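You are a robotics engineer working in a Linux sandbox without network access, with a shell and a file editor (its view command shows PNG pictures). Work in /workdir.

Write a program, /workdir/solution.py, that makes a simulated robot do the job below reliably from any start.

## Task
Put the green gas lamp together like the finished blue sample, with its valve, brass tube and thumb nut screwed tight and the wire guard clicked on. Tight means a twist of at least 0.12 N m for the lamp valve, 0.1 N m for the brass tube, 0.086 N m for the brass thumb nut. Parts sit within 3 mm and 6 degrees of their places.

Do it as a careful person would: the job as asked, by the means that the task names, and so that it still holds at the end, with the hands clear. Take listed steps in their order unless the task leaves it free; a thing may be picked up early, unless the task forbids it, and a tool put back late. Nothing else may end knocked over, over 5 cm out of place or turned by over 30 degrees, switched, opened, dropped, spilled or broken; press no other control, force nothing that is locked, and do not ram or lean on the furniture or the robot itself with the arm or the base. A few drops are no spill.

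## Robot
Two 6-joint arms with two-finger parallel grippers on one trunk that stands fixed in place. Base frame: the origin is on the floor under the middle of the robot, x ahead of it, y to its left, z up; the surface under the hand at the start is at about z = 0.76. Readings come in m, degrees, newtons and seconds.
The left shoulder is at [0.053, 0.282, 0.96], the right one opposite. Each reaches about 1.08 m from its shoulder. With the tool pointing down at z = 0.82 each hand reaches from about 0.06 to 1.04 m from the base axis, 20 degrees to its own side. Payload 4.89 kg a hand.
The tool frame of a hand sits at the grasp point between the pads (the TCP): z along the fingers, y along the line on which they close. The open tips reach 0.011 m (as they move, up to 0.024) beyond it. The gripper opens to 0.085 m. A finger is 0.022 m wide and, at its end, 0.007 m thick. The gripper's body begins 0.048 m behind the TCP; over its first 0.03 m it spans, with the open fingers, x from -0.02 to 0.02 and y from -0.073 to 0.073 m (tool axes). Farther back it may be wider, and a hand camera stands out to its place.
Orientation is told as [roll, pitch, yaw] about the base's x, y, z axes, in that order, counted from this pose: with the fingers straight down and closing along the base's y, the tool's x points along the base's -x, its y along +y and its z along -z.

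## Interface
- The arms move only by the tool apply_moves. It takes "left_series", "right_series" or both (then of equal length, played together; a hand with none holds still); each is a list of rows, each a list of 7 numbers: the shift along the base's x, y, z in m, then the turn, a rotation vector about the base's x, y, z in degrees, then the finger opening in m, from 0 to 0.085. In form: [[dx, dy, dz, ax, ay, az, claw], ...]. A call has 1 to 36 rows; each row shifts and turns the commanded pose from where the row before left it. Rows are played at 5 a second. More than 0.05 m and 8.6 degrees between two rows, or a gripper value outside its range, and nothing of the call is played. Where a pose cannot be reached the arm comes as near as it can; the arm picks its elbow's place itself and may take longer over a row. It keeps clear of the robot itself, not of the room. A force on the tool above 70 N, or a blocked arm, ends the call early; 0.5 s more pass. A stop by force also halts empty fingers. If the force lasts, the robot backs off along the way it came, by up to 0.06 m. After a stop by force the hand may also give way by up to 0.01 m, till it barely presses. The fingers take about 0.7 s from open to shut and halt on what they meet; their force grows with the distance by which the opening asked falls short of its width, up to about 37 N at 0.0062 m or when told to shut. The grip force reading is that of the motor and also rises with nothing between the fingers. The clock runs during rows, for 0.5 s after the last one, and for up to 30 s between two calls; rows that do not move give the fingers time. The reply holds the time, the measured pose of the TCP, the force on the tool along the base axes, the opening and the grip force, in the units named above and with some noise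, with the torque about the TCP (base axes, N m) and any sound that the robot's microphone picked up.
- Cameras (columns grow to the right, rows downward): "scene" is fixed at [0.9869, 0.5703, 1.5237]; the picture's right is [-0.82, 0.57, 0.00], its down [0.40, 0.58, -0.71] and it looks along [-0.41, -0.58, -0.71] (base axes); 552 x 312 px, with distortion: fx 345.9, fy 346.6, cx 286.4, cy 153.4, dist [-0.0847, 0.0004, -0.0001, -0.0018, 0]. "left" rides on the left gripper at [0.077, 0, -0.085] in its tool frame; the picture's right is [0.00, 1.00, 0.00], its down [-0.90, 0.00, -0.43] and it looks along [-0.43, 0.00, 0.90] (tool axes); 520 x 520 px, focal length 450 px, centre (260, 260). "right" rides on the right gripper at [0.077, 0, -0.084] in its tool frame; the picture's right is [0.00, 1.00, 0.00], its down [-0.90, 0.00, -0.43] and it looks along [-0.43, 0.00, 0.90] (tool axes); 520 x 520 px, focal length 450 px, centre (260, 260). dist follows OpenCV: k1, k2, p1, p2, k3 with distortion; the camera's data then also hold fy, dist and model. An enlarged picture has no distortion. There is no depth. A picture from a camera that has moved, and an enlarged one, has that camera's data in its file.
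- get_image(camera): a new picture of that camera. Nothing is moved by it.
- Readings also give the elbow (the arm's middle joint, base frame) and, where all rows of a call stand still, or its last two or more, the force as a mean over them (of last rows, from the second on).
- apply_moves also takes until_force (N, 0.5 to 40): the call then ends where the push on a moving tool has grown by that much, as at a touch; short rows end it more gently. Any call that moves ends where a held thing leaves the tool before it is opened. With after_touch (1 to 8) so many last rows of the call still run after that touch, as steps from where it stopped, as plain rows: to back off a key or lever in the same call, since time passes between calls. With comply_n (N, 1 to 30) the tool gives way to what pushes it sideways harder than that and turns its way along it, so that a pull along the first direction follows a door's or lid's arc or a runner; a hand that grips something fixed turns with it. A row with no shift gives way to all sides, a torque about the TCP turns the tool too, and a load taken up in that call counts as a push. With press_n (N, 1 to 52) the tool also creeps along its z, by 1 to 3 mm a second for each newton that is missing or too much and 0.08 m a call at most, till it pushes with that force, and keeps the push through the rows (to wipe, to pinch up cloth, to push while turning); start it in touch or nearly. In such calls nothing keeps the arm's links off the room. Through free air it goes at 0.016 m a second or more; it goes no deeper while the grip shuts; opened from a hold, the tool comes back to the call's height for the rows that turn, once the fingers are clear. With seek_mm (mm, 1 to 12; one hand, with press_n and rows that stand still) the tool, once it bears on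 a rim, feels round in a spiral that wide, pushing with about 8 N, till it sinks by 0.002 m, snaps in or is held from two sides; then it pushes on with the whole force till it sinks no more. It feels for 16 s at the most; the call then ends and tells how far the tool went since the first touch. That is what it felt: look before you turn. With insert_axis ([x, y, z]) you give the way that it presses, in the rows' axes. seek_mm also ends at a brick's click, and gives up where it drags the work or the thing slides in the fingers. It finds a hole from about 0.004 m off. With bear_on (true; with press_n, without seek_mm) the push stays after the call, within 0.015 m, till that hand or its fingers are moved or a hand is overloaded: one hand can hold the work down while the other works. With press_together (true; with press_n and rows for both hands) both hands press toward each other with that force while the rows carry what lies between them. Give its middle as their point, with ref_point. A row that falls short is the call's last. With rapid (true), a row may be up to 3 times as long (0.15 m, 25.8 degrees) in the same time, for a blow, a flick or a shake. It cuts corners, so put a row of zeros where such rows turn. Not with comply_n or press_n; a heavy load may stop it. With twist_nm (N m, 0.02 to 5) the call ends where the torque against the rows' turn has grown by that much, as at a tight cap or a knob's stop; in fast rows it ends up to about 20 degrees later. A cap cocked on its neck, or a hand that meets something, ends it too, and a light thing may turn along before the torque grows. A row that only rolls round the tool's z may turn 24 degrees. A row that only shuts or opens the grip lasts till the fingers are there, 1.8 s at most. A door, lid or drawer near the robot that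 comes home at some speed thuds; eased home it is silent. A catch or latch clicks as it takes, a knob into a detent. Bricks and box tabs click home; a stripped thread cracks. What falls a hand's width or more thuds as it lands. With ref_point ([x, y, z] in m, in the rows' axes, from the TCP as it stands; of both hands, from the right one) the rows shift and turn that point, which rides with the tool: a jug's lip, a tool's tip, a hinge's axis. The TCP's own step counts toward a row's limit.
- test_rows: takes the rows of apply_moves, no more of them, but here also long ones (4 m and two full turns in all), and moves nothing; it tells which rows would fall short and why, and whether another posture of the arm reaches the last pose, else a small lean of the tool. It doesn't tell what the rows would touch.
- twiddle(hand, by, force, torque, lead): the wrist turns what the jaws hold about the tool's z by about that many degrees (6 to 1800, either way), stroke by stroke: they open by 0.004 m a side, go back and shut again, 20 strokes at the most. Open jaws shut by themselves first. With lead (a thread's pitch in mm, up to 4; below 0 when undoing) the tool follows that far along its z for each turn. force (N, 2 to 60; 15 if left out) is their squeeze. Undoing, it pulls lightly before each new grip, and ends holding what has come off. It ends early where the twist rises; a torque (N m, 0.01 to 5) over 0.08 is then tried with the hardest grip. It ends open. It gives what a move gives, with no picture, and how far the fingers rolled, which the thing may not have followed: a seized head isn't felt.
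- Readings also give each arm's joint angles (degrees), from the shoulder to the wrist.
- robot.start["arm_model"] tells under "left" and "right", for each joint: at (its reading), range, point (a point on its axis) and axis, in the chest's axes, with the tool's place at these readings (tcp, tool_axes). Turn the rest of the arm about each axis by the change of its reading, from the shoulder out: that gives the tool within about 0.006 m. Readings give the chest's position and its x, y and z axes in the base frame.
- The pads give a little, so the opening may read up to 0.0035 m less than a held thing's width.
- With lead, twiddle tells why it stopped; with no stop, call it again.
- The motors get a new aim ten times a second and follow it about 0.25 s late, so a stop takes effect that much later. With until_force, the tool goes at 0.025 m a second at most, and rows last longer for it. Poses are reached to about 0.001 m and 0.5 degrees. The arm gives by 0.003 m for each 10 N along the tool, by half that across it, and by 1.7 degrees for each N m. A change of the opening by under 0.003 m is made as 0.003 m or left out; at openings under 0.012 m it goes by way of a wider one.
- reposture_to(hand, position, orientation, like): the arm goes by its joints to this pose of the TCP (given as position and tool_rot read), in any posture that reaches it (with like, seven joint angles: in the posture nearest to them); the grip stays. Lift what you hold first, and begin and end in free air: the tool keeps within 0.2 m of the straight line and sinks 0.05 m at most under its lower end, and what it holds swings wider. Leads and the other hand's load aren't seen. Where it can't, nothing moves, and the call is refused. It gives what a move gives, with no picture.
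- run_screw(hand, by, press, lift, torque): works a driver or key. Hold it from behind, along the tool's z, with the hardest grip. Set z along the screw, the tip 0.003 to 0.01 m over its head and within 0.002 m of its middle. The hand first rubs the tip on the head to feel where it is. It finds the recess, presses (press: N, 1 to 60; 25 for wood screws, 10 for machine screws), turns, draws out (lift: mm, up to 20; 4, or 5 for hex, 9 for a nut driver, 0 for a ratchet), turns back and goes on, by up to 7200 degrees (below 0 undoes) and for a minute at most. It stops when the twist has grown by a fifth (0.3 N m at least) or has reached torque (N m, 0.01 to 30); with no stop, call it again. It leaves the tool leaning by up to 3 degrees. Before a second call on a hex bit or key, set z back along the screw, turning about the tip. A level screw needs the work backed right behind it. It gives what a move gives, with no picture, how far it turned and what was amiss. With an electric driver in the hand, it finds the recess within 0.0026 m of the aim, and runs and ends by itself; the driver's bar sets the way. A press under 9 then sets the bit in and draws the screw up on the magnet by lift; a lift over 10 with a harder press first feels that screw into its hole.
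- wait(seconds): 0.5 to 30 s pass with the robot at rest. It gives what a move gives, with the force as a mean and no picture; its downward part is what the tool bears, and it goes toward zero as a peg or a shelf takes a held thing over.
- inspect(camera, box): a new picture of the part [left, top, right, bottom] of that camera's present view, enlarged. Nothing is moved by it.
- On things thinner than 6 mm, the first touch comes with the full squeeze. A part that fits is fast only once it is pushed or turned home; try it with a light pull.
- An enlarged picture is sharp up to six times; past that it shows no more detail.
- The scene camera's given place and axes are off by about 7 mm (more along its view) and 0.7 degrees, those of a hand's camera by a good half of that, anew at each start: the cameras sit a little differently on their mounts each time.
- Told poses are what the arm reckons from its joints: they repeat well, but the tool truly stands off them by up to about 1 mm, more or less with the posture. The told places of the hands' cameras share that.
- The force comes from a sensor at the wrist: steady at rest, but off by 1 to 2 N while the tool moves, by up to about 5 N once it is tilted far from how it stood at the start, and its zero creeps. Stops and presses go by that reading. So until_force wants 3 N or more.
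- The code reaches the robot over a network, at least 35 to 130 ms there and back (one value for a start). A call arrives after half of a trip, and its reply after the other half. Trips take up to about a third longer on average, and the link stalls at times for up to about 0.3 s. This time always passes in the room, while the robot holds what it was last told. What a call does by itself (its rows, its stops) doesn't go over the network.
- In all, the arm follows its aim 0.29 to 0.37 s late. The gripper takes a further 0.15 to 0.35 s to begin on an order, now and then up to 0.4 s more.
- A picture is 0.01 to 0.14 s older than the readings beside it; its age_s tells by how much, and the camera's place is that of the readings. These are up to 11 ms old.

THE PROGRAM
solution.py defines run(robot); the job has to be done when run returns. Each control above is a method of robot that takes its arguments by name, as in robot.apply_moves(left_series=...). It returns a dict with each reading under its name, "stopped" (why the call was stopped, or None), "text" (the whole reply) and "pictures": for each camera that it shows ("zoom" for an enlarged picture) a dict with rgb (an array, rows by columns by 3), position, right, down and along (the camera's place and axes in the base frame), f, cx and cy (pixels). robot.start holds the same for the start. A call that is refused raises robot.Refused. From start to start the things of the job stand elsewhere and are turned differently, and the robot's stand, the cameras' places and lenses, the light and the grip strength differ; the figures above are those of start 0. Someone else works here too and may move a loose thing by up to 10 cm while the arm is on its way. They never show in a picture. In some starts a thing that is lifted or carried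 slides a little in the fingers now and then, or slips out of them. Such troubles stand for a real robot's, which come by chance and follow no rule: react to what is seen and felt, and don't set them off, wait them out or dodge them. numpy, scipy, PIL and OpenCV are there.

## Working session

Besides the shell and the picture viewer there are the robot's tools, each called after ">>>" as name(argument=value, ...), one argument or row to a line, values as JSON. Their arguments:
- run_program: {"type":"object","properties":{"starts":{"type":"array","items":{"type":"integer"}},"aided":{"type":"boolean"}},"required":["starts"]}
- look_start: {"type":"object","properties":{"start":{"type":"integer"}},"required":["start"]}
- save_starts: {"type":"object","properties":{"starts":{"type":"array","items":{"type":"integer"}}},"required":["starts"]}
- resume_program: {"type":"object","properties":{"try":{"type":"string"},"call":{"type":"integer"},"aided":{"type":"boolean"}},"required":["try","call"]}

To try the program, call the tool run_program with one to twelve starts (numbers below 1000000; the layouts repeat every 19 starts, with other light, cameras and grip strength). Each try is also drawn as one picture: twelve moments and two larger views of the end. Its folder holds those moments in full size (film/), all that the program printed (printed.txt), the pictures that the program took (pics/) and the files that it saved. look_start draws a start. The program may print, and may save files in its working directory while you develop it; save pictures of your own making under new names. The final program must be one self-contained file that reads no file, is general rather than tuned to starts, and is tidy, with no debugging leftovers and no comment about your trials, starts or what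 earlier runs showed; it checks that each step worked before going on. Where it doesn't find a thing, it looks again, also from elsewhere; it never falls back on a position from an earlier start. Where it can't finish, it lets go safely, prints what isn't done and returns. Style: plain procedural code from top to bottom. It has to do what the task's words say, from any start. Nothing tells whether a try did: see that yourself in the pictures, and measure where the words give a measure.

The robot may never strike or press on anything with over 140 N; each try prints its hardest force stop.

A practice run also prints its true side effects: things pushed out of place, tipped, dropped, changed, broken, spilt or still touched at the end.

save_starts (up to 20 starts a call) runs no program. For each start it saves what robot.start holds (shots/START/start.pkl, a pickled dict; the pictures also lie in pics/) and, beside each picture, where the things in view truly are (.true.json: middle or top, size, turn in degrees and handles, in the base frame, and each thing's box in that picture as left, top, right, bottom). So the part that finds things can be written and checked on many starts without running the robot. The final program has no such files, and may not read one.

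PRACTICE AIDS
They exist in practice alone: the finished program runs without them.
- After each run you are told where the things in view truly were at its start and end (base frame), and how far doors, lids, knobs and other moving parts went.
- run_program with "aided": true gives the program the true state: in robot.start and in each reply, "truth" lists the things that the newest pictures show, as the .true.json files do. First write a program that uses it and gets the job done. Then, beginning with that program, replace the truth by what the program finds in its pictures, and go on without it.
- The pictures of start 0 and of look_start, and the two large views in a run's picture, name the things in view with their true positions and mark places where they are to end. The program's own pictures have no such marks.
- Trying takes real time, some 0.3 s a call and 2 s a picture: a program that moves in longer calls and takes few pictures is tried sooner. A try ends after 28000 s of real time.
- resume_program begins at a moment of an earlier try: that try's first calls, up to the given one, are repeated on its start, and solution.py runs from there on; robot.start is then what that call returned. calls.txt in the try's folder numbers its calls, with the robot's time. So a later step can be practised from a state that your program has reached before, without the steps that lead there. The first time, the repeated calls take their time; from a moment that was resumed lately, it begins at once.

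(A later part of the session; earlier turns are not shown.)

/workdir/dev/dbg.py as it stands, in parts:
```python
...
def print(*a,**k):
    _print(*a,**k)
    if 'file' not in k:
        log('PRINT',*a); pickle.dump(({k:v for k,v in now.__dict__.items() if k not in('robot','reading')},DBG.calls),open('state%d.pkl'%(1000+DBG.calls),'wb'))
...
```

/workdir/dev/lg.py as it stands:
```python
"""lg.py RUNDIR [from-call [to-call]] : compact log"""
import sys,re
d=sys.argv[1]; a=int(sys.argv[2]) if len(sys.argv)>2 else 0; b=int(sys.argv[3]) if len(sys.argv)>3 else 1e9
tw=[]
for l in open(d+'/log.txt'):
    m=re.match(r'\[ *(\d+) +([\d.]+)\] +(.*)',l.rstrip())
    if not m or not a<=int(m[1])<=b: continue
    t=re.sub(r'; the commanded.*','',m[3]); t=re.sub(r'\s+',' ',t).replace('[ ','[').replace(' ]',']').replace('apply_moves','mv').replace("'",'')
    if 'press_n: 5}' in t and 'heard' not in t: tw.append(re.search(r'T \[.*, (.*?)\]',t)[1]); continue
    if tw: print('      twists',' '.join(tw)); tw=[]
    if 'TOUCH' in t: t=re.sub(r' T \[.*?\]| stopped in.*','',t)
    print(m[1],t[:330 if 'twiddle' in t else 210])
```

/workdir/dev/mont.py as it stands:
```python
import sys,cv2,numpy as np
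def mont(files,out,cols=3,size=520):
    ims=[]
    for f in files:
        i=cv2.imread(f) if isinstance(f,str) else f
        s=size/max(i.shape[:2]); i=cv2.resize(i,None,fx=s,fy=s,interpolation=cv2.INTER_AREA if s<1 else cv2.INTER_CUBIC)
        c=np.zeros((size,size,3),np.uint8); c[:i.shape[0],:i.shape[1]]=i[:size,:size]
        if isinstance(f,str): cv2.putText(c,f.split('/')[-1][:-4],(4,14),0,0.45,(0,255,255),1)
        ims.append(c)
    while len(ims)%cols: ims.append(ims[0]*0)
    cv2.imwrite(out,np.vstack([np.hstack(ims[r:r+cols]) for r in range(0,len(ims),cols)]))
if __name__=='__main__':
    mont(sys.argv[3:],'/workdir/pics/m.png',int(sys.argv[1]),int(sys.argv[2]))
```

View /workdir/pics/m.png

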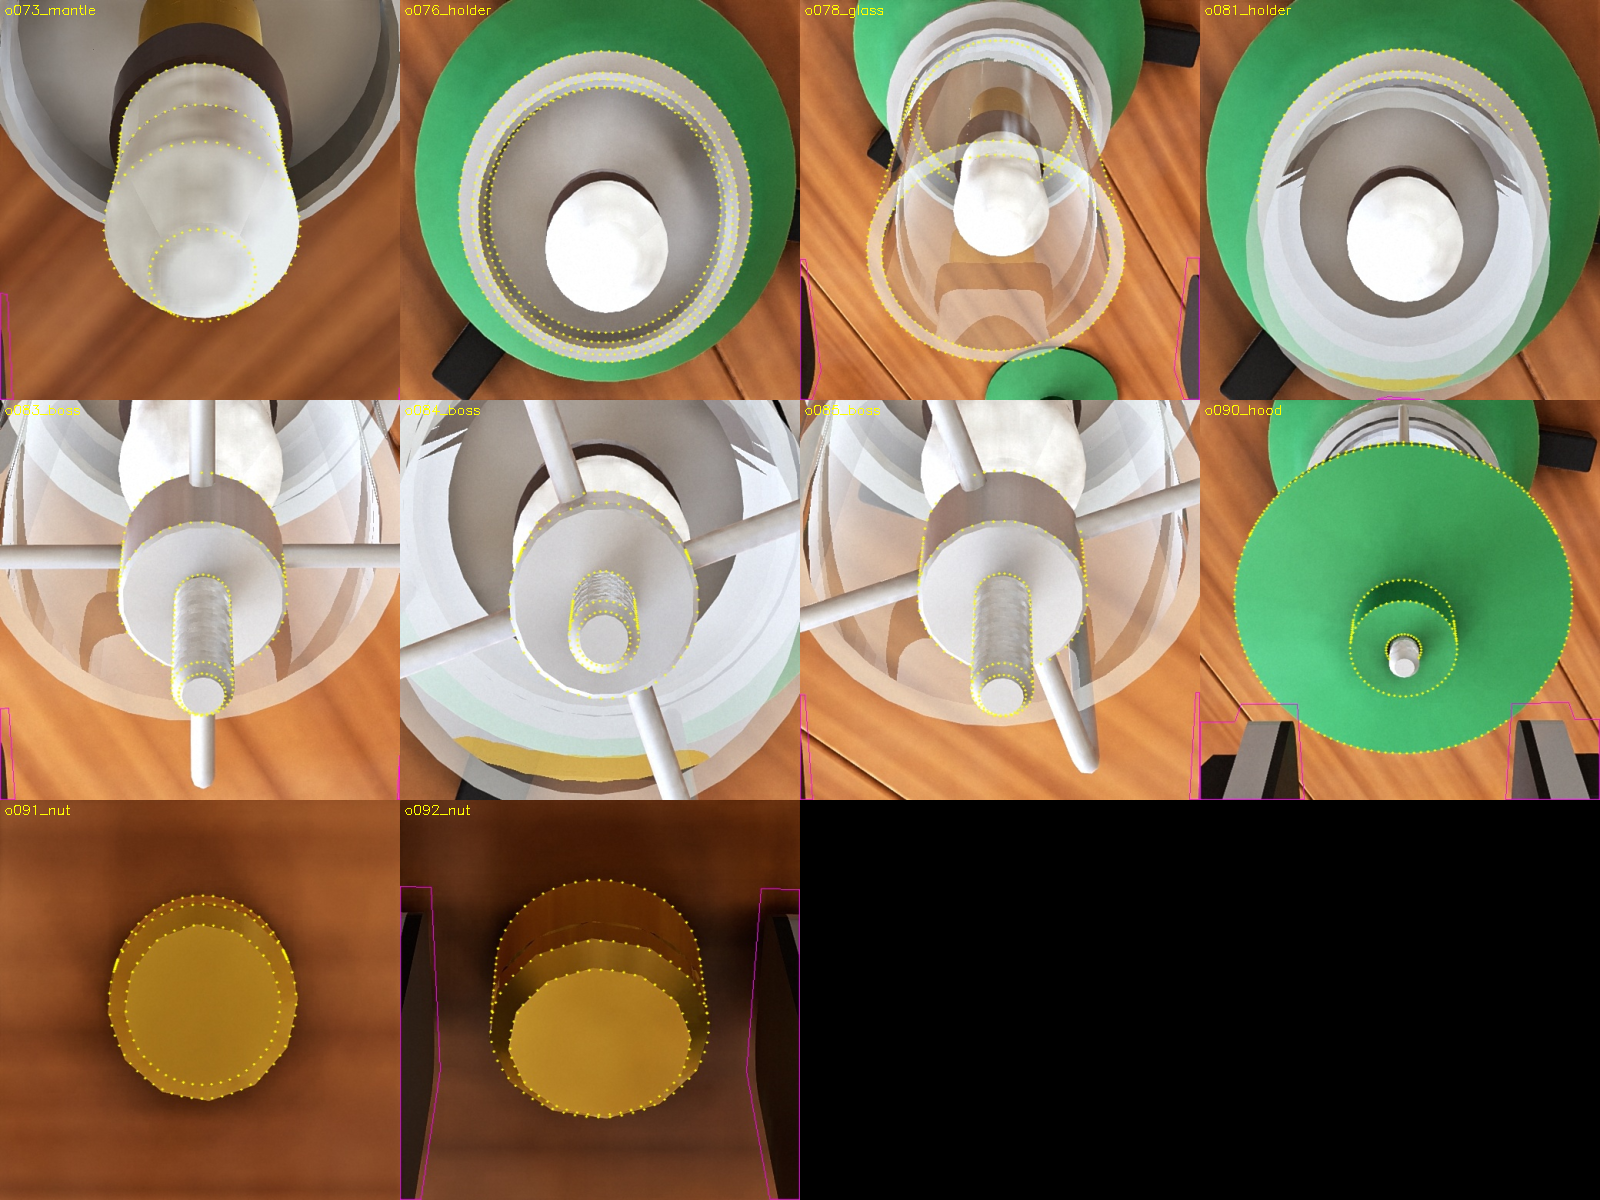

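```bash
cd /workdir && python3 dev/lg.py runs/038_start66 384 480 | cut -c1-220; ls runs/038_start66/film; python3 dev/mont.py 4 400 runs/038_start66/o088* runs/038_start66/o093* runs/038_start66/o09[5-7]*
```

```text
387 o086 measure hood [0.8475 0.2128 0.7598] d [-0.3 0.5 -0.1] [0. 0. -0.] m 0.92 0.12 0.06 0.20 0.17 0.17 cpu 0.3 true [0.847, 0.212, 0.771] tilt 0
389 feel False left [-0.01 -0.36 0.15]
390 o087 shows_at hood True [0.8475 0.2126 0.7598] d [-0. -0.2 -0.] [0. -0. -0.] m 0.94 0.95 0.26 0.30 cpu 0.1 true [0.847, 0.212, 0.771] tilt 0
392 pick -> True w 20.8
394 o088 measure boss [0.7609 0.0021 0.8932] d [0.4 -0.1 0.2] [0. 0. -0.] m 0.74 0.34 0.19 cpu 0.3
395 o089 check_hold hood True m [0.96 0.96 0.94 0.96 0.95] moved [0. 0.1 0.3] rot [0.2 -0. -0.] held [-0.1 0.1 35.8] fit [0.7874 0.0499 1.0209] true [0.787, 0.049, 1.032] tilt 0
397 mv l {until_force: 4} [0.7606, 0.0013, 1.0157] yaw 59.8 F [0.6, -0.1, 1.0] w 0.0204
397 feel True left [-0.26 -0.63 7.32]
400 o090 shows_at hood True [0.7604 0.0013 0.9801] d [-0.4 -0.7 -0.6] [-0. -0. 0.] m 0.91 0.91 0.42 0.56 cpu 0.6 true [0.76, 0.001, 0.991] tilt 0
400 STEP 23 mount (nut,) real 1316
400 put_on nut
400 pick right nut [0.627 -0.291 0.76] tilt 0 head 0 lean 0
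404 o091 measure nut [0.6266 -0.2913 0.7603] d [0. 0.1 0.3] [-0. 0. -0.] m 0.76 0.24 0.30 0.55 0.21 0.19 cpu 0.2 true [0.626, -0.292, 0.766] tilt 0
406 feel False left [0.32 -0.5 -0.29]
407 o092 shows_at nut True [0.6262 -0.2915 0.7607] d [-0.3 -0.2 0.7] [-0. 1. 0.] m 0.89 0.89 0.43 0.36 cpu 0.1 true [0.626, -0.292, 0.766] tilt 0
409 pick -> True w 22.0
411 o093 measure stud [0.7604 0.0018 1.0021] d [-0.5 -0.3 0.1] [-0. -0. 0.] m 0.72 0.63 0.11 cpu 0.1
412 o094 check_hold nut True m [0.81 0.79 0.8 0.8 0.8] moved [-0.2 0.1 -0.] rot [0.2 0.6 0.] held [0.1 0.1 26.5] fit [0.7328 0.0495 1.0233] true [0.733, 0.049, 1.03] tilt 1
414 mv r {until_force: 4} [0.7605, 0.0022, 1.0334] yaw 119.9 F [0.8, 0.5, 1.7] w 0.022
414 feel True left [0.11 0.34 8.34]
      twists 0.02
416 mv r {press_n: 1} [0.7607, 0.0022, 1.0331] yaw 30.3 F [1.3, 0.0, 1.0] T [0.02, 0.12, -0.01] w 0.022
419 o095 shows_at nut True [0.7604 0.0019 1.0072] d [0.1 0.2 0.7] [-0. 1. -0.] m 0.96 0.96 0.96 0.67 cpu 0.4 true [0.761, 0.002, 1.013] tilt 0
419 tighten nut cartridge 171.0 valve 145.0 holder -38.0 tube -107.0 burner 84.0 mantle 171.0 glass 76.0 guard 105.0 hood -10.0 nut -145.0
421 o096 measure nut [0.7608 0.0021 1.007] d [0.4 0.3 0.5] [0. 0. -0.] m 0.83 0.22 0.27 cpu 0.3 true [0.761, 0.002, 1.013] tilt 0
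423 feel False left [0.47 0.54 0.11]
428 mv r {twist_nm: 0.06} [0.7609, 0.0023, 1.0329] yaw -79.8 F [-0.1, -0.4, 0.8] T [0.03, 0.03, 0.02] w 0.0216
433 mv r {twist_nm: 0.06} [0.7611, 0.002, 1.0327] yaw -80.0 F [-0.5, 0.4, 0.7] T [0.0, 0.21, 0.01] w 0.022
438 mv r {twist_nm: 0.06} [0.7608, 0.0021, 1.032] yaw -79.8 F [0.4, -0.2, 0.6] T [0.0, 0.13, 0.0] w 0.0216
443 mv r {twist_nm: 0.06} [0.7605, 0.0018, 1.0317] yaw -80.1 F [0.5, 0.3, 0.3] T [-0.02, 0.08, 0.03] w 0.022
448 mv r {twist_nm: 0.06} [0.7605, 0.0024, 1.0305] yaw -79.9 F [0.3, -0.2, 0.5] T [-0.03, 0.08, 0.02] w 0.0216
453 mv r {twist_nm: 0.06} [0.7606, 0.0021, 1.0303] yaw -79.9 F [0.7, -0.1, 0.5] T [-0.02, 0.07, 0.01] w 0.022
458 mv r {twist_nm: 0.06} [0.7608, 0.0021, 1.0292] yaw -24.6 F [0.5, -0.2, 0.6] T [-0.02, 0.07, 0.02] w 0.022
459 mv r {twist_nm: 0.06} [0.7608, 0.0019, 1.029] yaw -80.1 F [0.5, 0.0, 0.6] T [-0.03, 0.08, 0.03] w 0.022
464 mv r {twist_nm: 0.06} [0.7607, 0.002, 1.0291] yaw 159.4 F [0.4, -0.1, 0.6] T [0.01, 0.08, -0.07] w 0.0216 stopped in row 10 (right hand): the torque grew by the amount asked
      twists 0.15 0.17
467 mv r {press_n: 1} [0.7605, 0.002, 1.0291] yaw 149.8 F [1.1, -0.2, 0.6] T [0.01, 0.09, 0.11] w 0.0216
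467 turn_tight -> 0.158 zero 0.012 proud 0.0
470 o097 shows_at nut True [0.7611 0.0019 1.0022] d [0.1 -0.2 0.5] [-0. -1. -0.] m 0.89 0.90 0.72 0.89 cpu 0.4 true [0.761, 0.002, 1.008] tilt 0
470 tighten -> cartridge 171.0 valve 142.0 holder -41.0 tube -110.0 burner 81.0 mantle 168.0 glass 73.0 guard 102.0 hood -13.0 nut 165.0
470 empty_hands
472 PRINT The lamp is put together.
473 FINAL holder [0 0 0] t0 | burner [0 0 32] t0 | mantle [-2 -9 51] t35 | glass [1 -1 34] t0 | hood [-1 -1 93] t0 | valve [4 5 -20] t0 | tube [0 0 13] t0 | guard [0 0 52] t0 | nut [0 0 110] t0
473 END real 1703
00_0s.png
01_70s.png
02_96s.png
03_147s.png
04_208s.png
05_320s.png
06_402s.png
07_572s.png
08_789s.png
09_1029s.png
10_1147s.png
11_1228s.png
```

```bash
cd /workdir && ls runs/038_start66/pics | tail -22 | tr '\n' ' '; tail -8 runs/038_start66/calls.txt | cut -c1-200; python3 dev/mont.py 4 400 runs/038_start66/o088* runs/038_start66/o093* runs/038_start66/o09[5-7]* runs/038_start66/film/1[01]*
```

```text
442_zoom.json 442_zoom.png 443_zoom.json 443_zoom.png 448_zoom.json 448_zoom.png 453_zoom.json 453_zoom.png 456_zoom.json 456_zoom.png 460_zoom.json 460_zoom.png 461_zoom.json 461_zoom.png 468_zoom.json 468_zoom.png 470_zoom.json 470_zoom.png 522_zoom.json 522_zoom.png 525_scene.json 525_scene.png 466 1215.0 s apply_moves
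467 1216.5 s apply_moves
468 1217.8 s apply_moves
469 1219.9 s apply_moves
470 1220.0 s inspect
471 1221.7 s apply_moves
472 1227.8 s apply_moves
473 1227.9 s get_image
```

View /workdir/pics/m.png

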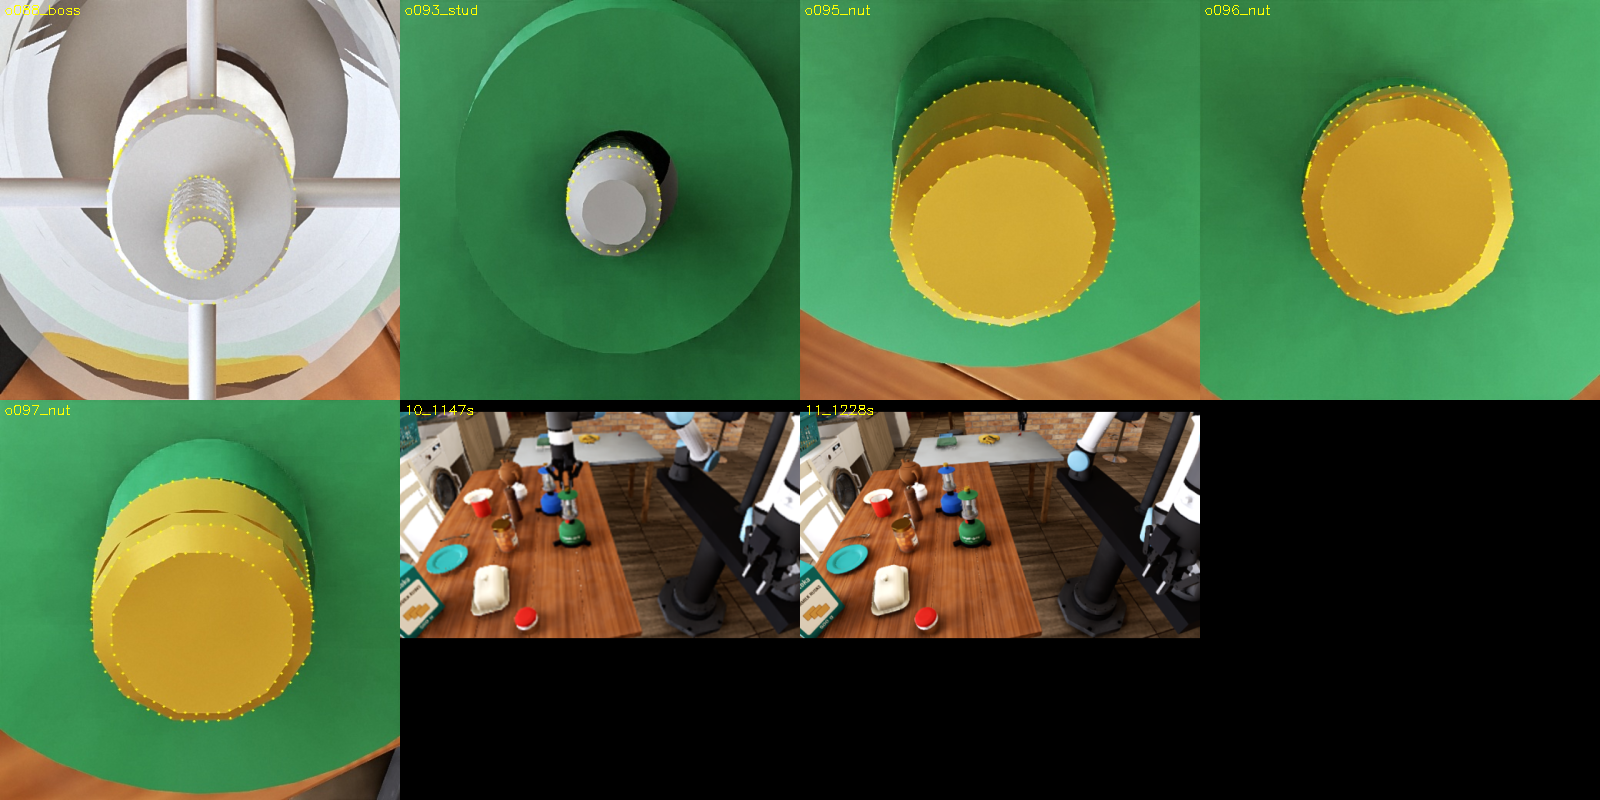

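```bash
cd /workdir && python3 - <<'E'
import cv2,numpy as np
ims=[]
for f in ('09_1029s','10_1147s','11_1228s'):
    im=cv2.imread('runs/038_start66/film/%s.png'%f); h,w=im.shape[:2]; print(im.shape)
    cx,cy=int(w*169/400),int(h*97/226); r=int(w*22/400)
    ims.append(cv2.resize(im[cy-r:cy+r,cx-r:cx+r],(500,500),interpolation=cv2.INTER_CUBIC))
cv2.imwrite('pics/m.png',np.hstack(ims))
E
grep -n " 11[45][0-9]\.[0-9] s" runs/038_start66/calls.txt | head -12
```

```text
(400, 640, 3)
(400, 640, 3)
(400, 640, 3)
443:443 1147.4 s apply_moves
444:444 1148.7 s apply_moves
445:445 1151.8 s apply_moves
446:446 1153.1 s apply_moves
447:447 1154.4 s apply_moves
```

View /workdir/pics/m.png

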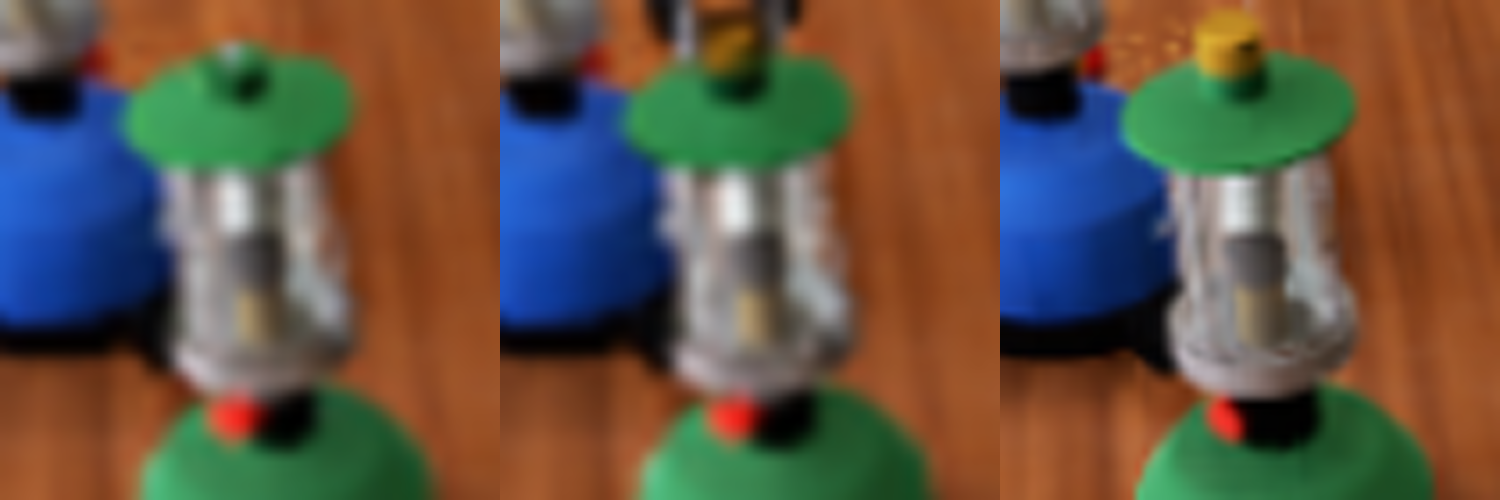

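```bash
cd /workdir && cat > solution.py <<'E'
def run(robot):
    for k in range(3):
        r=robot.get_image(camera='scene')
        print([(t['centre'],t['tilt'],t['yaw']) for t in r['truth'] if t['name']=='gas mantle'])
        robot.wait(seconds=1)
E
```

```text
(no output)
```

>>> resume_program(
  try="runs/038_start66",
  call=443,
  aided=true,
)

```text
start 66: the program ran to its end; ended at 1152 s after 6 calls; force stops 0; side effects: wj lamp nut is still touched; picture: runs/039_start66/film.png
truly, at the start (base frame, m): green gas cartridge middle [0.868, 0.035, 0.811], turned 175.0 degrees; glass holder middle [0.782, 0.327, 0.767], turned -62.0 degrees; clay burner middle [0.864, -0.116, 0.77], turned 103.0 degrees; gas mantle middle [0.644, -0.178, 0.776], turned -162.0 degrees; lamp glass middle [0.68, 0.278, 0.799], turned 16.0 degrees; green lamp hood middle [0.847, 0.212, 0.771], turned -73.0 degrees; lamp valve middle [0.715, -0.258, 0.774], turned 136.0 degrees; brass tube middle [0.739, -0.156, 0.768], turned -117.0 degrees; wire guard middle [0.701, -0.052, 0.786], turned -134.0 degrees; brass thumb nut middle [0.686, -0.331, 0.766], turned -178.0 degrees
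truly, at the end (base frame, m): green gas cartridge middle [0.758, -0.013, 0.811], turned 171.0 degrees; glass holder middle [0.761, 0.002, 0.898], turned -38.0 degrees; clay burner middle [0.761, 0.002, 0.93], turned 84.0 degrees; gas mantle middle [0.759, -0.007, 0.95], turned 171.0 degrees; lamp glass middle [0.762, 0.002, 0.932], turned 76.0 degrees; green lamp hood middle [0.76, 0.001, 0.991], turned -10.0 degrees; lamp valve middle [0.764, 0.007, 0.878], turned 145.0 degrees; brass tube middle [0.761, 0.002, 0.911], turned -107.0 degrees; wire guard middle [0.761, 0.002, 0.95], turned 104.0 degrees; brass thumb nut middle [0.761, 0.002, 1.01], turned -105.0 degrees; finished blue gas lamp middle [0.86, -0.24, 0.887], turned -90.0 degrees; marmalade jar middle [1.03, 0.0, 0.822], turned -90.0 degrees; pepper mill middle [1.02, -0.2, 0.85], turned 90.0 degrees; salt shaker middle [1.04, -0.12, 0.804], turned 90.0 degrees; butter dish lid middle [1.06, 0.22, 0.804], turned 100.0 degrees
truly, parts that move: dial turns from 0 (shut) to 355 (open) degrees: 0 at the start, 0 to 0 on the way, 0 at the end
[([0.759, -0.007, 0.95], 35, 171.0)]
[([0.759, -0.007, 0.95], 35, 171.0)]
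[([0.759, -0.007, 0.95], 35, 171.0)]
```

>>> resume_program(
  try="runs/038_start66",
  call=409,
  aided=true,
)

```text
start 66: the program ran to its end; ended at 1052 s after 6 calls; force stops 0; side effects: wj lamp nut is still touched; picture: runs/040_start66/film.png
truly, at the start (base frame, m): green gas cartridge middle [0.868, 0.035, 0.811], turned 175.0 degrees; glass holder middle [0.782, 0.327, 0.767], turned -62.0 degrees; clay burner middle [0.864, -0.116, 0.77], turned 103.0 degrees; gas mantle middle [0.644, -0.178, 0.776], turned -162.0 degrees; lamp glass middle [0.68, 0.278, 0.799], turned 16.0 degrees; green lamp hood middle [0.847, 0.212, 0.771], turned -73.0 degrees; lamp valve middle [0.715, -0.258, 0.774], turned 136.0 degrees; brass tube middle [0.739, -0.156, 0.768], turned -117.0 degrees; wire guard middle [0.701, -0.052, 0.786], turned -134.0 degrees; brass thumb nut middle [0.686, -0.331, 0.766], turned -178.0 degrees
truly, at the end (base frame, m): green gas cartridge middle [0.758, -0.013, 0.811], turned 171.0 degrees; glass holder middle [0.761, 0.002, 0.898], turned -38.0 degrees; clay burner middle [0.761, 0.002, 0.93], turned 84.0 degrees; gas mantle middle [0.759, -0.007, 0.95], turned 171.0 degrees; lamp glass middle [0.762, 0.001, 0.932], turned 76.0 degrees; green lamp hood middle [0.76, 0.001, 0.991], turned -10.0 degrees; lamp valve middle [0.764, 0.007, 0.878], turned 145.0 degrees; brass tube middle [0.76, 0.002, 0.911], turned -107.0 degrees; wire guard middle [0.761, 0.002, 0.95], turned 105.0 degrees; brass thumb nut middle [0.626, -0.292, 0.797], turned -175.0 degrees; finished blue gas lamp middle [0.86, -0.24, 0.887], turned -90.0 degrees; pepper mill middle [1.02, -0.2, 0.85], turned 90.0 degrees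; sugar bowl lid middle [1.03, -0.4, 0.836], turned 90.0 degrees; sugar bowl middle [1.03, -0.4, 0.792], turned 90.0 degrees; salt shaker middle [1.04, -0.12, 0.804], turned 90.0 degrees
truly, parts that move: dial turns from 0 (shut) to 355 (open) degrees: 0 at the start, 0 to 0 on the way, 0 at the end
[([0.759, -0.007, 0.95], 34, 171.0)]
[([0.759, -0.007, 0.95], 34, 171.0)]
[([0.759, -0.007, 0.95], 34, 171.0)]
```

```bash
cd /workdir && python3 dev/lg.py runs/038_start65 88 1000 | grep -v "feel\|mv [lr] {\|twists\|turn_tight\|shows_at .* True\|pick ->" | awk '/STEP 19/{f=1} f' | cut -c1-190 | head -70
```

```text
362 STEP 19 mount (mantle,) real 1212
362 put_on mantle
362 pick right nut [0.712 -0.363 0.76] tilt 0 head 0 lean 0
365 o074 measure nut [0.7119 -0.3628 0.7602] d [-0.1 -0.1 0.2] [-0. 0. 0.] m 0.79 0.26 0.28 0.52 0.21 0.12 cpu 0.2 true [0.712, -0.363, 0.766] tilt 0
370 set_down [0.72 -0.365 0.76] tilt 0 head 0
372 o076 check_hold nut True m [0.74 0.72 0.72 0.74 0.75] moved [-0. -0.1 -0.] rot [0.1 0.4 -0.] held [-0. -0.1 26.] fit [0.7197 -0.365 0.7948] true [0.72, -0.365, 0.801] tilt 0
377 pick right nut [0.72 -0.365 0.76] tilt 0 head 0 lean 0
379 o078 measure nut [0.7198 -0.3649 0.7602] d [-0.2 0.1 0.2] [-0. 0. -0.] m 0.78 0.32 0.29 0.49 0.17 0.16 cpu 0.2 true [0.72, -0.365, 0.766] tilt 0
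384 set_down [0.72 -0.365 0.76] tilt 0 head 0
386 o080 check_hold nut True m [0.75 0.76 0.75 0.74 0.72] moved [-0.1 0.1 -0.1] rot [-0.4 0.2 0.] held [0.1 0.1 27.3] fit [0.7198 -0.3647 0.7951] true [0.72, -0.365, 0.802] tilt 0
391 pick right nut [0.72 -0.365 0.76] tilt 0 head 0 lean 0
393 o082 measure nut [0.7202 -0.365 0.7603] d [0.2 0. 0.3] [0. 0. 0.] m 0.77 0.27 0.32 0.51 0.19 0.18 cpu 0.2 true [0.721, -0.365, 0.766] tilt 0
398 set_down [0.72 -0.365 0.76] tilt 0 head 0
400 o084 check_hold nut True m [0.79 0.78 0.78 0.77 0.76] moved [-0.1 0.1 -0.] rot [-0.2 0.3 0.] held [-0.2 0.1 27.2] fit [0.7207 -0.3653 0.7952] true [0.721, -0.365, 0.802] tilt 0
405 pick right nut [0.72 -0.365 0.76] tilt 0 head 0 lean 0
407 o086 measure nut [0.7203 -0.3647 0.7602] d [0.3 0.3 0.2] [-0. 0. 0.] m 0.79 0.31 0.27 0.49 0.18 0.17 cpu 0.2 true [0.72, -0.364, 0.766] tilt 0
412 set_down [0.72 -0.365 0.76] tilt 0 head 0
414 o088 check_hold nut True m [0.74 0.74 0.73 0.73 0.73] moved [0.1 0. -0.] rot [-0.1 0.4 -0.] held [0.1 0. 26.2] fit [0.72 -0.3648 0.7944] true [0.72, -0.365, 0.801] tilt 0
419 pick right nut [0.72 -0.365 0.76] tilt 0 head 0 lean 0
421 o090 measure nut [0.72 -0.3648 0.7602] d [-0. 0.2 0.2] [-0. 0. 0.] m 0.77 0.29 0.25 0.50 0.19 0.17 cpu 0.2 true [0.72, -0.365, 0.766] tilt 0
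426 set_down [0.72 -0.365 0.76] tilt 0 head 0
428 o092 check_hold nut True m [0.73 0.75 0.75 0.72 0.73] moved [-0.2 0. -0.1] rot [-0.2 0.2 0.] held [0.4 0. 27.1] fit [0.7204 -0.3652 0.7955] true [0.72, -0.365, 0.802] tilt 0
433 pick right nut [0.72 -0.365 0.76] tilt 0 head 0 lean 0
435 o094 measure nut [0.7204 -0.365 0.7602] d [0.4 -0. 0.2] [-0. 0. 0.] m 0.75 0.25 0.25 0.53 0.21 0.18 cpu 0.2 true [0.721, -0.365, 0.766] tilt 0
440 set_down [0.72 -0.365 0.76] tilt 0 head 0
442 o096 check_hold nut True m [0.76 0.75 0.75 0.75 0.75] moved [-0.2 -0.1 0.1] rot [0.3 0.2 -0.] held [-0.4 -0.1 26.7] fit [0.7203 -0.3656 0.7951] true [0.721, -0.365, 0.802] tilt 0
447 pick right nut [0.72 -0.365 0.76] tilt 0 head 0 lean 0
449 o098 measure nut [0.7199 -0.3643 0.7602] d [-0.1 0.7 0.2] [-0. 0. 0.] m 0.77 0.27 0.29 0.52 0.19 0.16 cpu 0.2 true [0.72, -0.364, 0.766] tilt 0
454 set_down [0.72 -0.365 0.76] tilt 0 head 0
456 o100 check_hold nut True m [0.75 0.76 0.75 0.75 0.79] moved [-0.2 0. -0.] rot [-0.2 0.2 0.] held [-0.1 0. 26.2] fit [0.7201 -0.3649 0.7947] true [0.72, -0.365, 0.801] tilt 0
461 pick right nut [0.72 -0.365 0.76] tilt 0 head 0 lean 0
463 o102 measure nut [0.7206 -0.3652 0.7602] d [0.6 -0.2 0.2] [-0. 0. 0.] m 0.79 0.23 0.29 0.55 0.17 0.16 cpu 0.2 true [0.721, -0.365, 0.766] tilt 0
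468 set_down [0.72 -0.365 0.76] tilt 0 head 0
470 o104 check_hold nut True m [0.59 0.73 0.72 0.78 0.76] moved [-0.1 -0.1 -2.1] rot [0.2 -0.1 0.] held [0.1 -0.1 25.5] fit [0.7204 -0.3651 0.7976] true [0.72, -0.365, 0.804] tilt 0
475 PRINT Setback: the mantle doesnt come to stand where a hand can take it.
475 empty_hands
487 table [0.64 1.155 -0.65 0.345] sample [892 -338] | cartridge [750 -20] | valve [750 -20] err 6 | holder [750 -20] err 1 | tube [750 -20] err 0 | burner [750 -20] err 0 | hood [957 123] e
487 put_on mantle
487 pick right nut [0.72 -0.365 0.76] tilt 0 head -0 lean 0
492 o106 measure nut [0.7201 -0.365 0.7602] d [0.1 -0. 0.2] [-0. 0. 0.] m 0.77 0.25 0.31 0.50 0.21 0.17 cpu 0.2 true [0.72, -0.365, 0.766] tilt 0
497 set_down [0.72 -0.365 0.76] tilt 0 head -60
499 o108 check_hold nut True m [0.79 0.79 0.77 0.78 0.78] moved [0.2 -0.1 0.] rot [0.3 0.3 -0.] held [-0.3 -0.1 27.] fit [0.7202 -0.3651 0.7953] true [0.72, -0.365, 0.802] tilt 0
504 pick right nut [0.72 -0.365 0.76] tilt 0 head -60 lean 0
506 o110 measure nut [0.7201 -0.3652 0.7603] d [0.1 -0.2 0.3] [-0. 0. 0.] m 0.79 0.30 0.30 0.53 0.18 0.17 cpu 0.2 true [0.72, -0.365, 0.766] tilt 0
511 set_down [0.72 -0.365 0.76] tilt 0 head -90
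513 o112 check_hold nut True m [0.72 0.72 0.71 0.74 0.75] moved [-0.1 0. -0.] rot [-0.2 0.3 0.] held [-0.4 0. 26.9] fit [0.7205 -0.3652 0.7943] true [0.721, -0.365, 0.801] tilt 0
518 pick right nut [0.72 -0.365 0.76] tilt 0 head -90 lean 0
520 o114 measure nut [0.7196 -0.3646 0.7602] d [-0.4 0.4 0.2] [-0. 0. -0.] m 0.79 0.31 0.26 0.48 0.21 0.19 cpu 0.2 true [0.72, -0.364, 0.766] tilt 0
525 set_down [0.72 -0.365 0.76] tilt 0 head -90
527 o116 check_hold nut True m [0.79 0.8 0.79 0.8 0.8] moved [0.1 -0.1 -0.] rot [0.2 0.2 -0.] held [-0. -0.1 26.6] fit [0.7198 -0.3652 0.7946] true [0.72, -0.365, 0.801] tilt 0
532 pick right nut [0.72 -0.365 0.76] tilt 0 head -90 lean 0
534 o118 measure nut [0.7203 -0.3649 0.7602] d [0.3 0.1 0.2] [-0. 0. -0.] m 0.82 0.29 0.25 0.50 0.24 0.20 cpu 0.2 true [0.72, -0.365, 0.766] tilt 0
539 set_down [0.72 -0.365 0.76] tilt 0 head -120
541 o120 check_hold nut True m [0.85 0.84 0.84 0.83 0.85] moved [-0. -0. 0.2] rot [-0. 0.3 -0.] held [0.1 -0. 26.5] fit [0.7197 -0.3653 0.7946] true [0.72, -0.365, 0.801] tilt 0
546 pick right nut [0.72 -0.365 0.76] tilt 0 head -120 lean 0
548 o122 measure nut [0.72 -0.3648 0.7602] d [0. 0.2 0.2] [-0. 0. 0.] m 0.79 0.28 0.22 0.48 0.22 0.19 cpu 0.2 true [0.72, -0.365, 0.766] tilt 0
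553 set_down [0.72 -0.365 0.76] tilt 0 head -150
555 o124 check_hold nut True m [0.75 0.75 0.75 0.77 0.76] moved [-0. -0. -0.] rot [0.3 0.2 -0.] held [-0. -0. 27.2] fit [0.7205 -0.365 0.7955] true [0.721, -0.365, 0.802] tilt 0
560 pick right nut [0.72 -0.365 0.76] tilt 0 head -150 lean 0
562 o126 measure nut [0.7196 -0.365 0.7602] d [-0.4 0. 0.2] [-0. 0. 0.] m 0.77 0.28 0.24 0.50 0.14 0.22 cpu 0.2 true [0.72, -0.365, 0.766] tilt 0
567 set_down [0.72 -0.365 0.76] tilt 0 head 180
568 PRINT Setback: the nut has slipped out of the fingers.
568 empty_hands
579 table [0.635 1.155 -0.6 0.345] sample [895 -341] | cartridge [751 -19] | valve [751 -19] err 7 | holder [751 -19] err 1 | tube [751 -19] err 1 | burner [751 -19] err 1 | hood [958 123] e
579 put_on mantle
579 pick right nut [0.721 -0.366 0.76] tilt 0 head -0 lean 0
584 o128 measure nut [0.7201 -0.3658 0.7602] d [-0.5 -0.3 0.2] [-0. -0. -0.] m 0.79 0.22 0.28 0.50 0.20 0.24 cpu 0.2 true [0.72, -0.366, 0.766] tilt 0
589 set_down [0.72 -0.365 0.76] tilt 0 head -30
591 o130 check_hold nut True m [0.83 0.83 0.84 0.85 0.84] moved [0. 0. 0.] rot [-0.1 0.1 0.] held [0.4 0. 26.9] fit [0.7201 -0.3654 0.7946] true [0.72, -0.365, 0.801] tilt 0
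596 pick right nut [0.72 -0.365 0.76] tilt 0 head -30 lean 0
```

```bash
cd /workdir && grep -n "mantle\|Setback" runs/038_start65/log.txt | head -14 | sed 's/ sample.*| mantle/ mantle/; s/ \+/ /g' | cut -c1-200; python3 dev/lg.py runs/038_start65 88 230 | grep -v "feel\|mv [lr] {\|twists\|turn_tight\|shows_at .* True\|pick ->\|make_room" | cut -c1-200 | head -40; python3 dev/mont.py 4 400 runs/038_start66/o08[48]* $(ls runs/038_start63/o*boss* | sed -n '3p;5p') runs/038_start66/o08[35]* $(ls runs/038_start63/o*boss* | sed -n '2p;4p')
```

```text
2:[ 10 22.7] table [ 0.635 1.155 -0.65 0.345] mantle [ 809 -225] err 5 | tube [ 756 -335] L err 6 | nut [ 708 -366] err 5 | guard [793 214] L err 8 | burner [ 657 -141] err 8 | glass [825 94] err 7
40:[ 88 231.1] table [ 0.64 1.155 -0.65 0.345] mantle [ 811 -221] err 1 | nut [ 712 -363] err 0 | tube [ 758 -329] L err 0 | guard [788 217] L err 2 | burner [ 651 -137] err 1 | glass [818 99] err 1
56:[101 278.4] STEP 10 make_room ('mantle',) real 470
79:[127 334.2] PRINT Setback: the valve has slipped out of the fingers.
81:[138 355.8] table [ 0.64 1.155 -0.65 0.345] mantle [ 934 -250] L err 1 | nut [ 712 -362] err 1 | tube [ 758 -329] L err 0 | guard [788 217] L err 2 | glass [819 97] err 1 | burner [ 651 -138] err 1
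89:[149 408.4] PRINT Setback: the tube isn't between the fingers.
91:[161 437.1] table [ 0.64 1.155 -0.55 0.355] mantle [ 933 -250] L err 0 | nut [ 712 -363] err 0 | tube [ 812 -407] L err 1 | guard [788 217] L err 2 | burner [ 650 -136] err 1 | glass [818 99] err 1
213:[362 956.8] STEP 19 mount ('mantle',) real 1212
214:[362 956.8] put_on mantle
295:[475 1167.6] PRINT Setback: the mantle doesn't come to stand where a hand can take it.
297:[487 1191.0] table [ 0.64 1.155 -0.65 0.345] mantle [ 933 -250] L err 1 | nut [ 720 -365] err 0 | guard [788 217] L err 2 | glass [819 97] err 1
298:[487 1191.0] put_on mantle
356:[568 1373.1] PRINT Setback: the nut has slipped out of the fingers.
358:[579 1395.5] table [ 0.635 1.155 -0.6 0.345] mantle [ 934 -249] L err 1 | nut [ 721 -366] err 1 | guard [788 217] L err 2 | glass [819 97] err 1
88 table [0.64 1.155 -0.65 0.345] sample [893 -339] | cartridge [821 -71] | hood [957 124] err 1 | valve [746 -233] L err 5 | holder [698 186] err 1 | mantle [811 -221] err 1 | nut [712 -363] err 0 | 
88 STEP 5 bring_cartridge () real 437
88 choose_spot -> [0.75 -0.02 0.76] from [0.8209 -0.0713 0.76] blocking []
88 pick right cartridge [0.821 -0.071 0.76] tilt 0 head 16 lean 0
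91 o021 measure nipple [0.8206 -0.0705 0.76] d [-0.3 0.8 0.] [0. -0. 0.] m 0.80 0.06 0.07 cpu 0.2
96 set_down [0.75 -0.02 0.76] tilt 0 head 16
101 o023 measure nipple [0.7504 -0.0202 0.76] d [0.4 -0.2 -0.] [0. 0. 0.] m 0.91 0.19 0.07 cpu 0.2
101 STEP 15 mount (valve,) real 470
101 put_on valve
101 pick right valve [0.761 -0.22 0.776] tilt 90 head -138 lean 40
105 o024 measure valve [0.7604 -0.2193 0.7757] d [-0.5 0.4 -0.1] [-1. 0. 1.] m 0.77 0.77 0.76 0.31 0.24 0.52 0.54 0.22 cpu 1.3 true [0.749, -0.238, 0.774] tilt 90
110 set_down [0.705 -0.23 0.76] tilt 0 head 180
112 o026 check_hold valve True m [0.7 0.7 0.68 0.69 0.68] moved [-0.1 -0. 0.2] rot [-0.2 -0.2 0.] held [-13.2 6.8 25.1] fit [0.7048 -0.2299 0.7945] true [0.698, -0.23, 0.816] tilt 1
117 pick right valve [0.705 -0.23 0.76] tilt 0 head 180 lean 0
121 o028 measure valve [0.7053 -0.2297 0.7599] d [0.3 0.3 -0.1] [-0. -0. -0.] m 0.73 0.64 0.62 0.51 cpu 0.6 true [0.699, -0.23, 0.781] tilt 0
127 PRINT Setback: the valve has slipped out of the fingers.
127 empty_hands
138 table [0.64 1.155 -0.65 0.345] sample [894 -340] | cartridge [750 -19] | hood [957 124] err 0 | valve [863 -219] L err 5 | holder [699 186] err 1 | mantle [934 -250] L err 1 | nut [712 -362] err 1
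141 o030 measure neck [0.744 -0.0211 0.8606] d [-5.5 -1.9 0.1] [0. -0. 0.] m 0.26 0.13 0.16 cpu 0.3
141 is_on_lamp -> False
141 put_on valve
141 pick right tube [0.755 -0.313 0.768] tilt 90 head -79 lean 30
146 o031 measure tube [0.7536 -0.3125 0.7688] d [-1.2 1. 0.3] [0. 0. 1.] m 0.90 0.90 0.91 0.91 0.59 0.60 0.59 0.32 cpu 1.3 true [0.758, -0.329, 0.768] tilt 90
149 o032 shows_at tube False [0.7535 -0.3125 0.7685] d [-0.1 -0. -0.] [0. 0. -0.] m 0.00 0.00 0.00 0.00 cpu 0.2 true [0.812, -0.408, 0.769] tilt 90
149 PRINT Setback: the tube isnt between the fingers.
149 empty_hands
161 table [0.64 1.155 -0.55 0.355] sample [896 -339] | cartridge [751 -21] | hood [958 123] err 1 | valve [862 -218] L err 7 | holder [699 185] err 1 | mantle [933 -250] L err 0 | nut [712 -363] err 0
164 o033 measure neck [0.7446 -0.0215 0.8606] d [-6.3 -0.3 0.1] [0. -0. 0.] m 0.26 0.15 0.16 cpu 0.2
164 is_on_lamp -> False
164 put_on valve
164 pick right valve [0.877 -0.205 0.776] tilt 90 head -140 lean 0
169 o034 measure valve [0.878 -0.2055 0.7755] d [0.5 -0.4 -0.4] [-0. -0. -1.] m 0.84 0.84 0.76 0.37 0.29 0.37 0.30 0.32 cpu 1.5 true [0.865, -0.224, 0.774] tilt 90
174 set_down [0.762 -0.195 0.776] tilt 90 head -80
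176 o036 check_hold valve True m [0.88 0.88 0.87 0.87 0.88] moved [-0. -0.3 0.4] rot [0.2 0. -0.] held [-0.2 21.2 9.1] fit [0.7616 -0.1946 0.8101] true [0.771, -0.214, 0.809] tilt 90
181 pick right valve [0.762 -0.195 0.776] tilt 90 head -80 lean 30
184 o038 measure valve [0.7619 -0.1957 0.7758] d [0.5 -0.4 -0.1] [-0. 0. 0.] m 0.75 0.75 0.73 0.75 0.28 0.48 0.24 0.49 cpu 1.3 true [0.772, -0.215, 0.774] tilt 90
189 set_down [0.72 -0.245 0.76] tilt 0 head 180
191 o040 check_hold valve True m [0.71 0.71 0.72 0.7 0.5] moved [0. -0.4 0.2] rot [1. -0.3 0.7] held [-14.8 6.4 22.4] fit [0.7189 -0.2442 0.7949] true [0.713, -0.244, 0.816] tilt 1
196 pick right valve [0.72 -0.245 0.76] tilt 0 head 180 lean 0
200 o042 measure valve [0.7197 -0.2456 0.7596] d [-0.3 -0.6 -0.4] [-0. -0. -0.] m 0.70 0.65 0.64 0.48 cpu 0.7 true [0.713, -0.245, 0.781] tilt 0
```

View /workdir/pics/m.png

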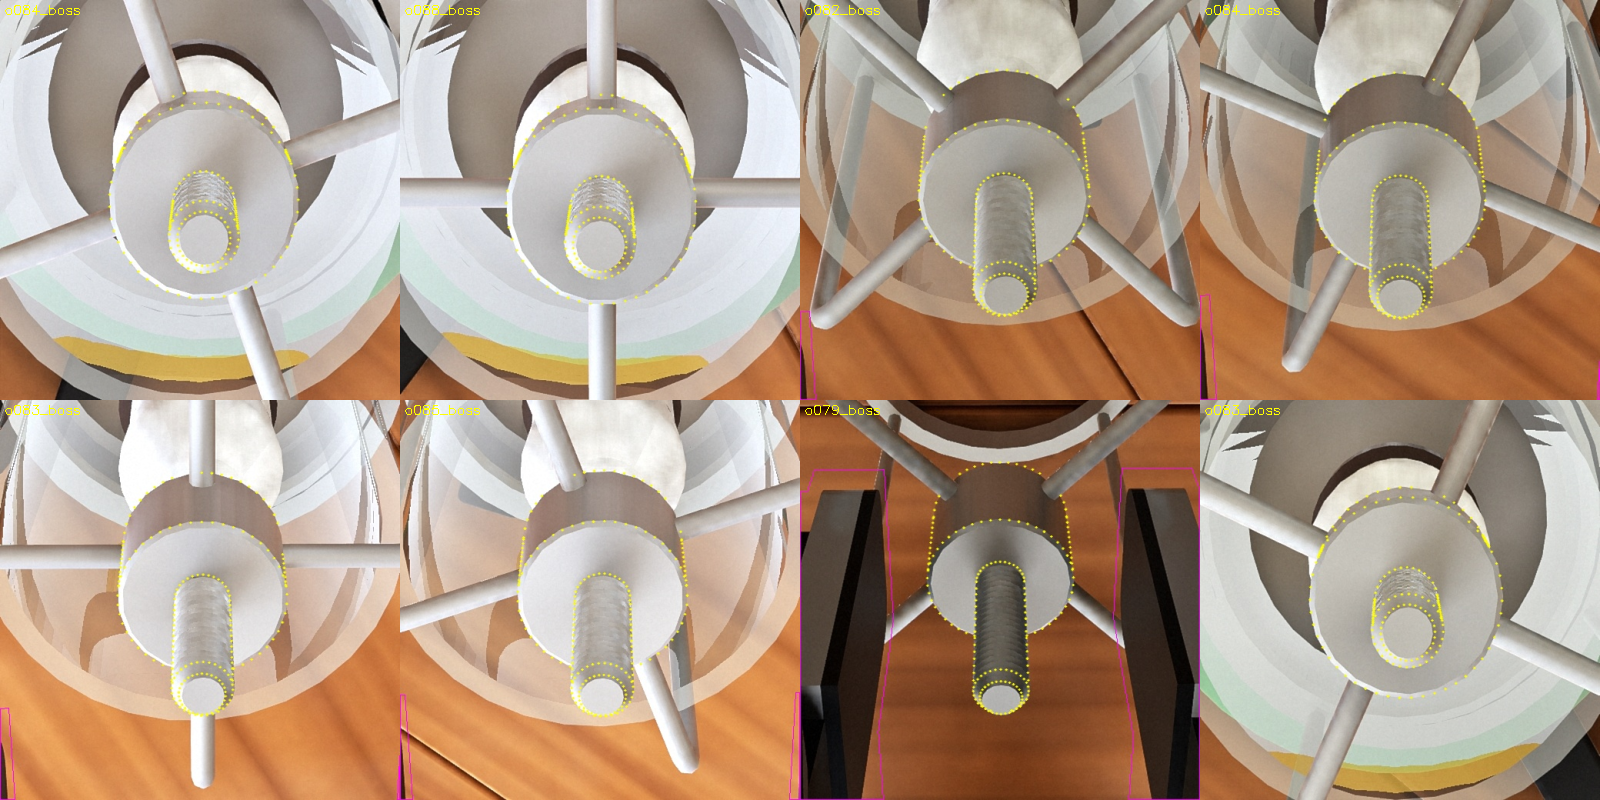

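>>> resume_program(
  try="runs/038_start66",
  call=397,
  aided=true,
)

```text
start 66: the program ran to its end; ended at 1025 s after 6 calls; force stops 0; side effects: wj hood is still touched; picture: runs/041_start66/film.png
truly, at the start (base frame, m): green gas cartridge middle [0.868, 0.035, 0.811], turned 175.0 degrees; glass holder middle [0.782, 0.327, 0.767], turned -62.0 degrees; clay burner middle [0.864, -0.116, 0.77], turned 103.0 degrees; gas mantle middle [0.644, -0.178, 0.776], turned -162.0 degrees; lamp glass middle [0.68, 0.278, 0.799], turned 16.0 degrees; green lamp hood middle [0.847, 0.212, 0.771], turned -73.0 degrees; lamp valve middle [0.715, -0.258, 0.774], turned 136.0 degrees; brass tube middle [0.739, -0.156, 0.768], turned -117.0 degrees; wire guard middle [0.701, -0.052, 0.786], turned -134.0 degrees; brass thumb nut middle [0.686, -0.331, 0.766], turned -178.0 degrees
truly, at the end (base frame, m): green gas cartridge middle [0.758, -0.013, 0.811], turned 171.0 degrees; glass holder middle [0.761, 0.002, 0.898], turned -38.0 degrees; clay burner middle [0.761, 0.002, 0.93], turned 84.0 degrees; gas mantle middle [0.759, -0.007, 0.95], turned 171.0 degrees; lamp glass middle [0.762, 0.001, 0.932], turned 76.0 degrees; green lamp hood middle [0.76, 0.001, 0.991], turned -10.0 degrees; lamp valve middle [0.764, 0.007, 0.878], turned 145.0 degrees; brass tube middle [0.76, 0.002, 0.911], turned -107.0 degrees; wire guard middle [0.761, 0.002, 0.95], turned 105.0 degrees; brass thumb nut middle [0.626, -0.292, 0.766], turned -176.0 degrees; finished blue gas lamp middle [0.86, -0.24, 0.887], turned -90.0 degrees; marmalade jar middle [1.03, 0.0, 0.822], turned -90.0 degrees; salt shaker middle [1.04, -0.12, 0.804], turned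 90.0 degrees; pepper mill middle [1.02, -0.2, 0.85], turned 90.0 degrees; butter dish lid middle [1.06, 0.22, 0.804], turned 100.0 degrees; butter dish middle [1.06, 0.22, 0.768], turned 100.0 degrees
truly, parts that move: dial turns from 0 (shut) to 355 (open) degrees: 0 at the start, 0 to 0 on the way, 0 at the end
[([0.759, -0.007, 0.95], 34, 171.0)]
[([0.759, -0.007, 0.95], 34, 171.0)]
[([0.759, -0.007, 0.95], 34, 171.0)]
```

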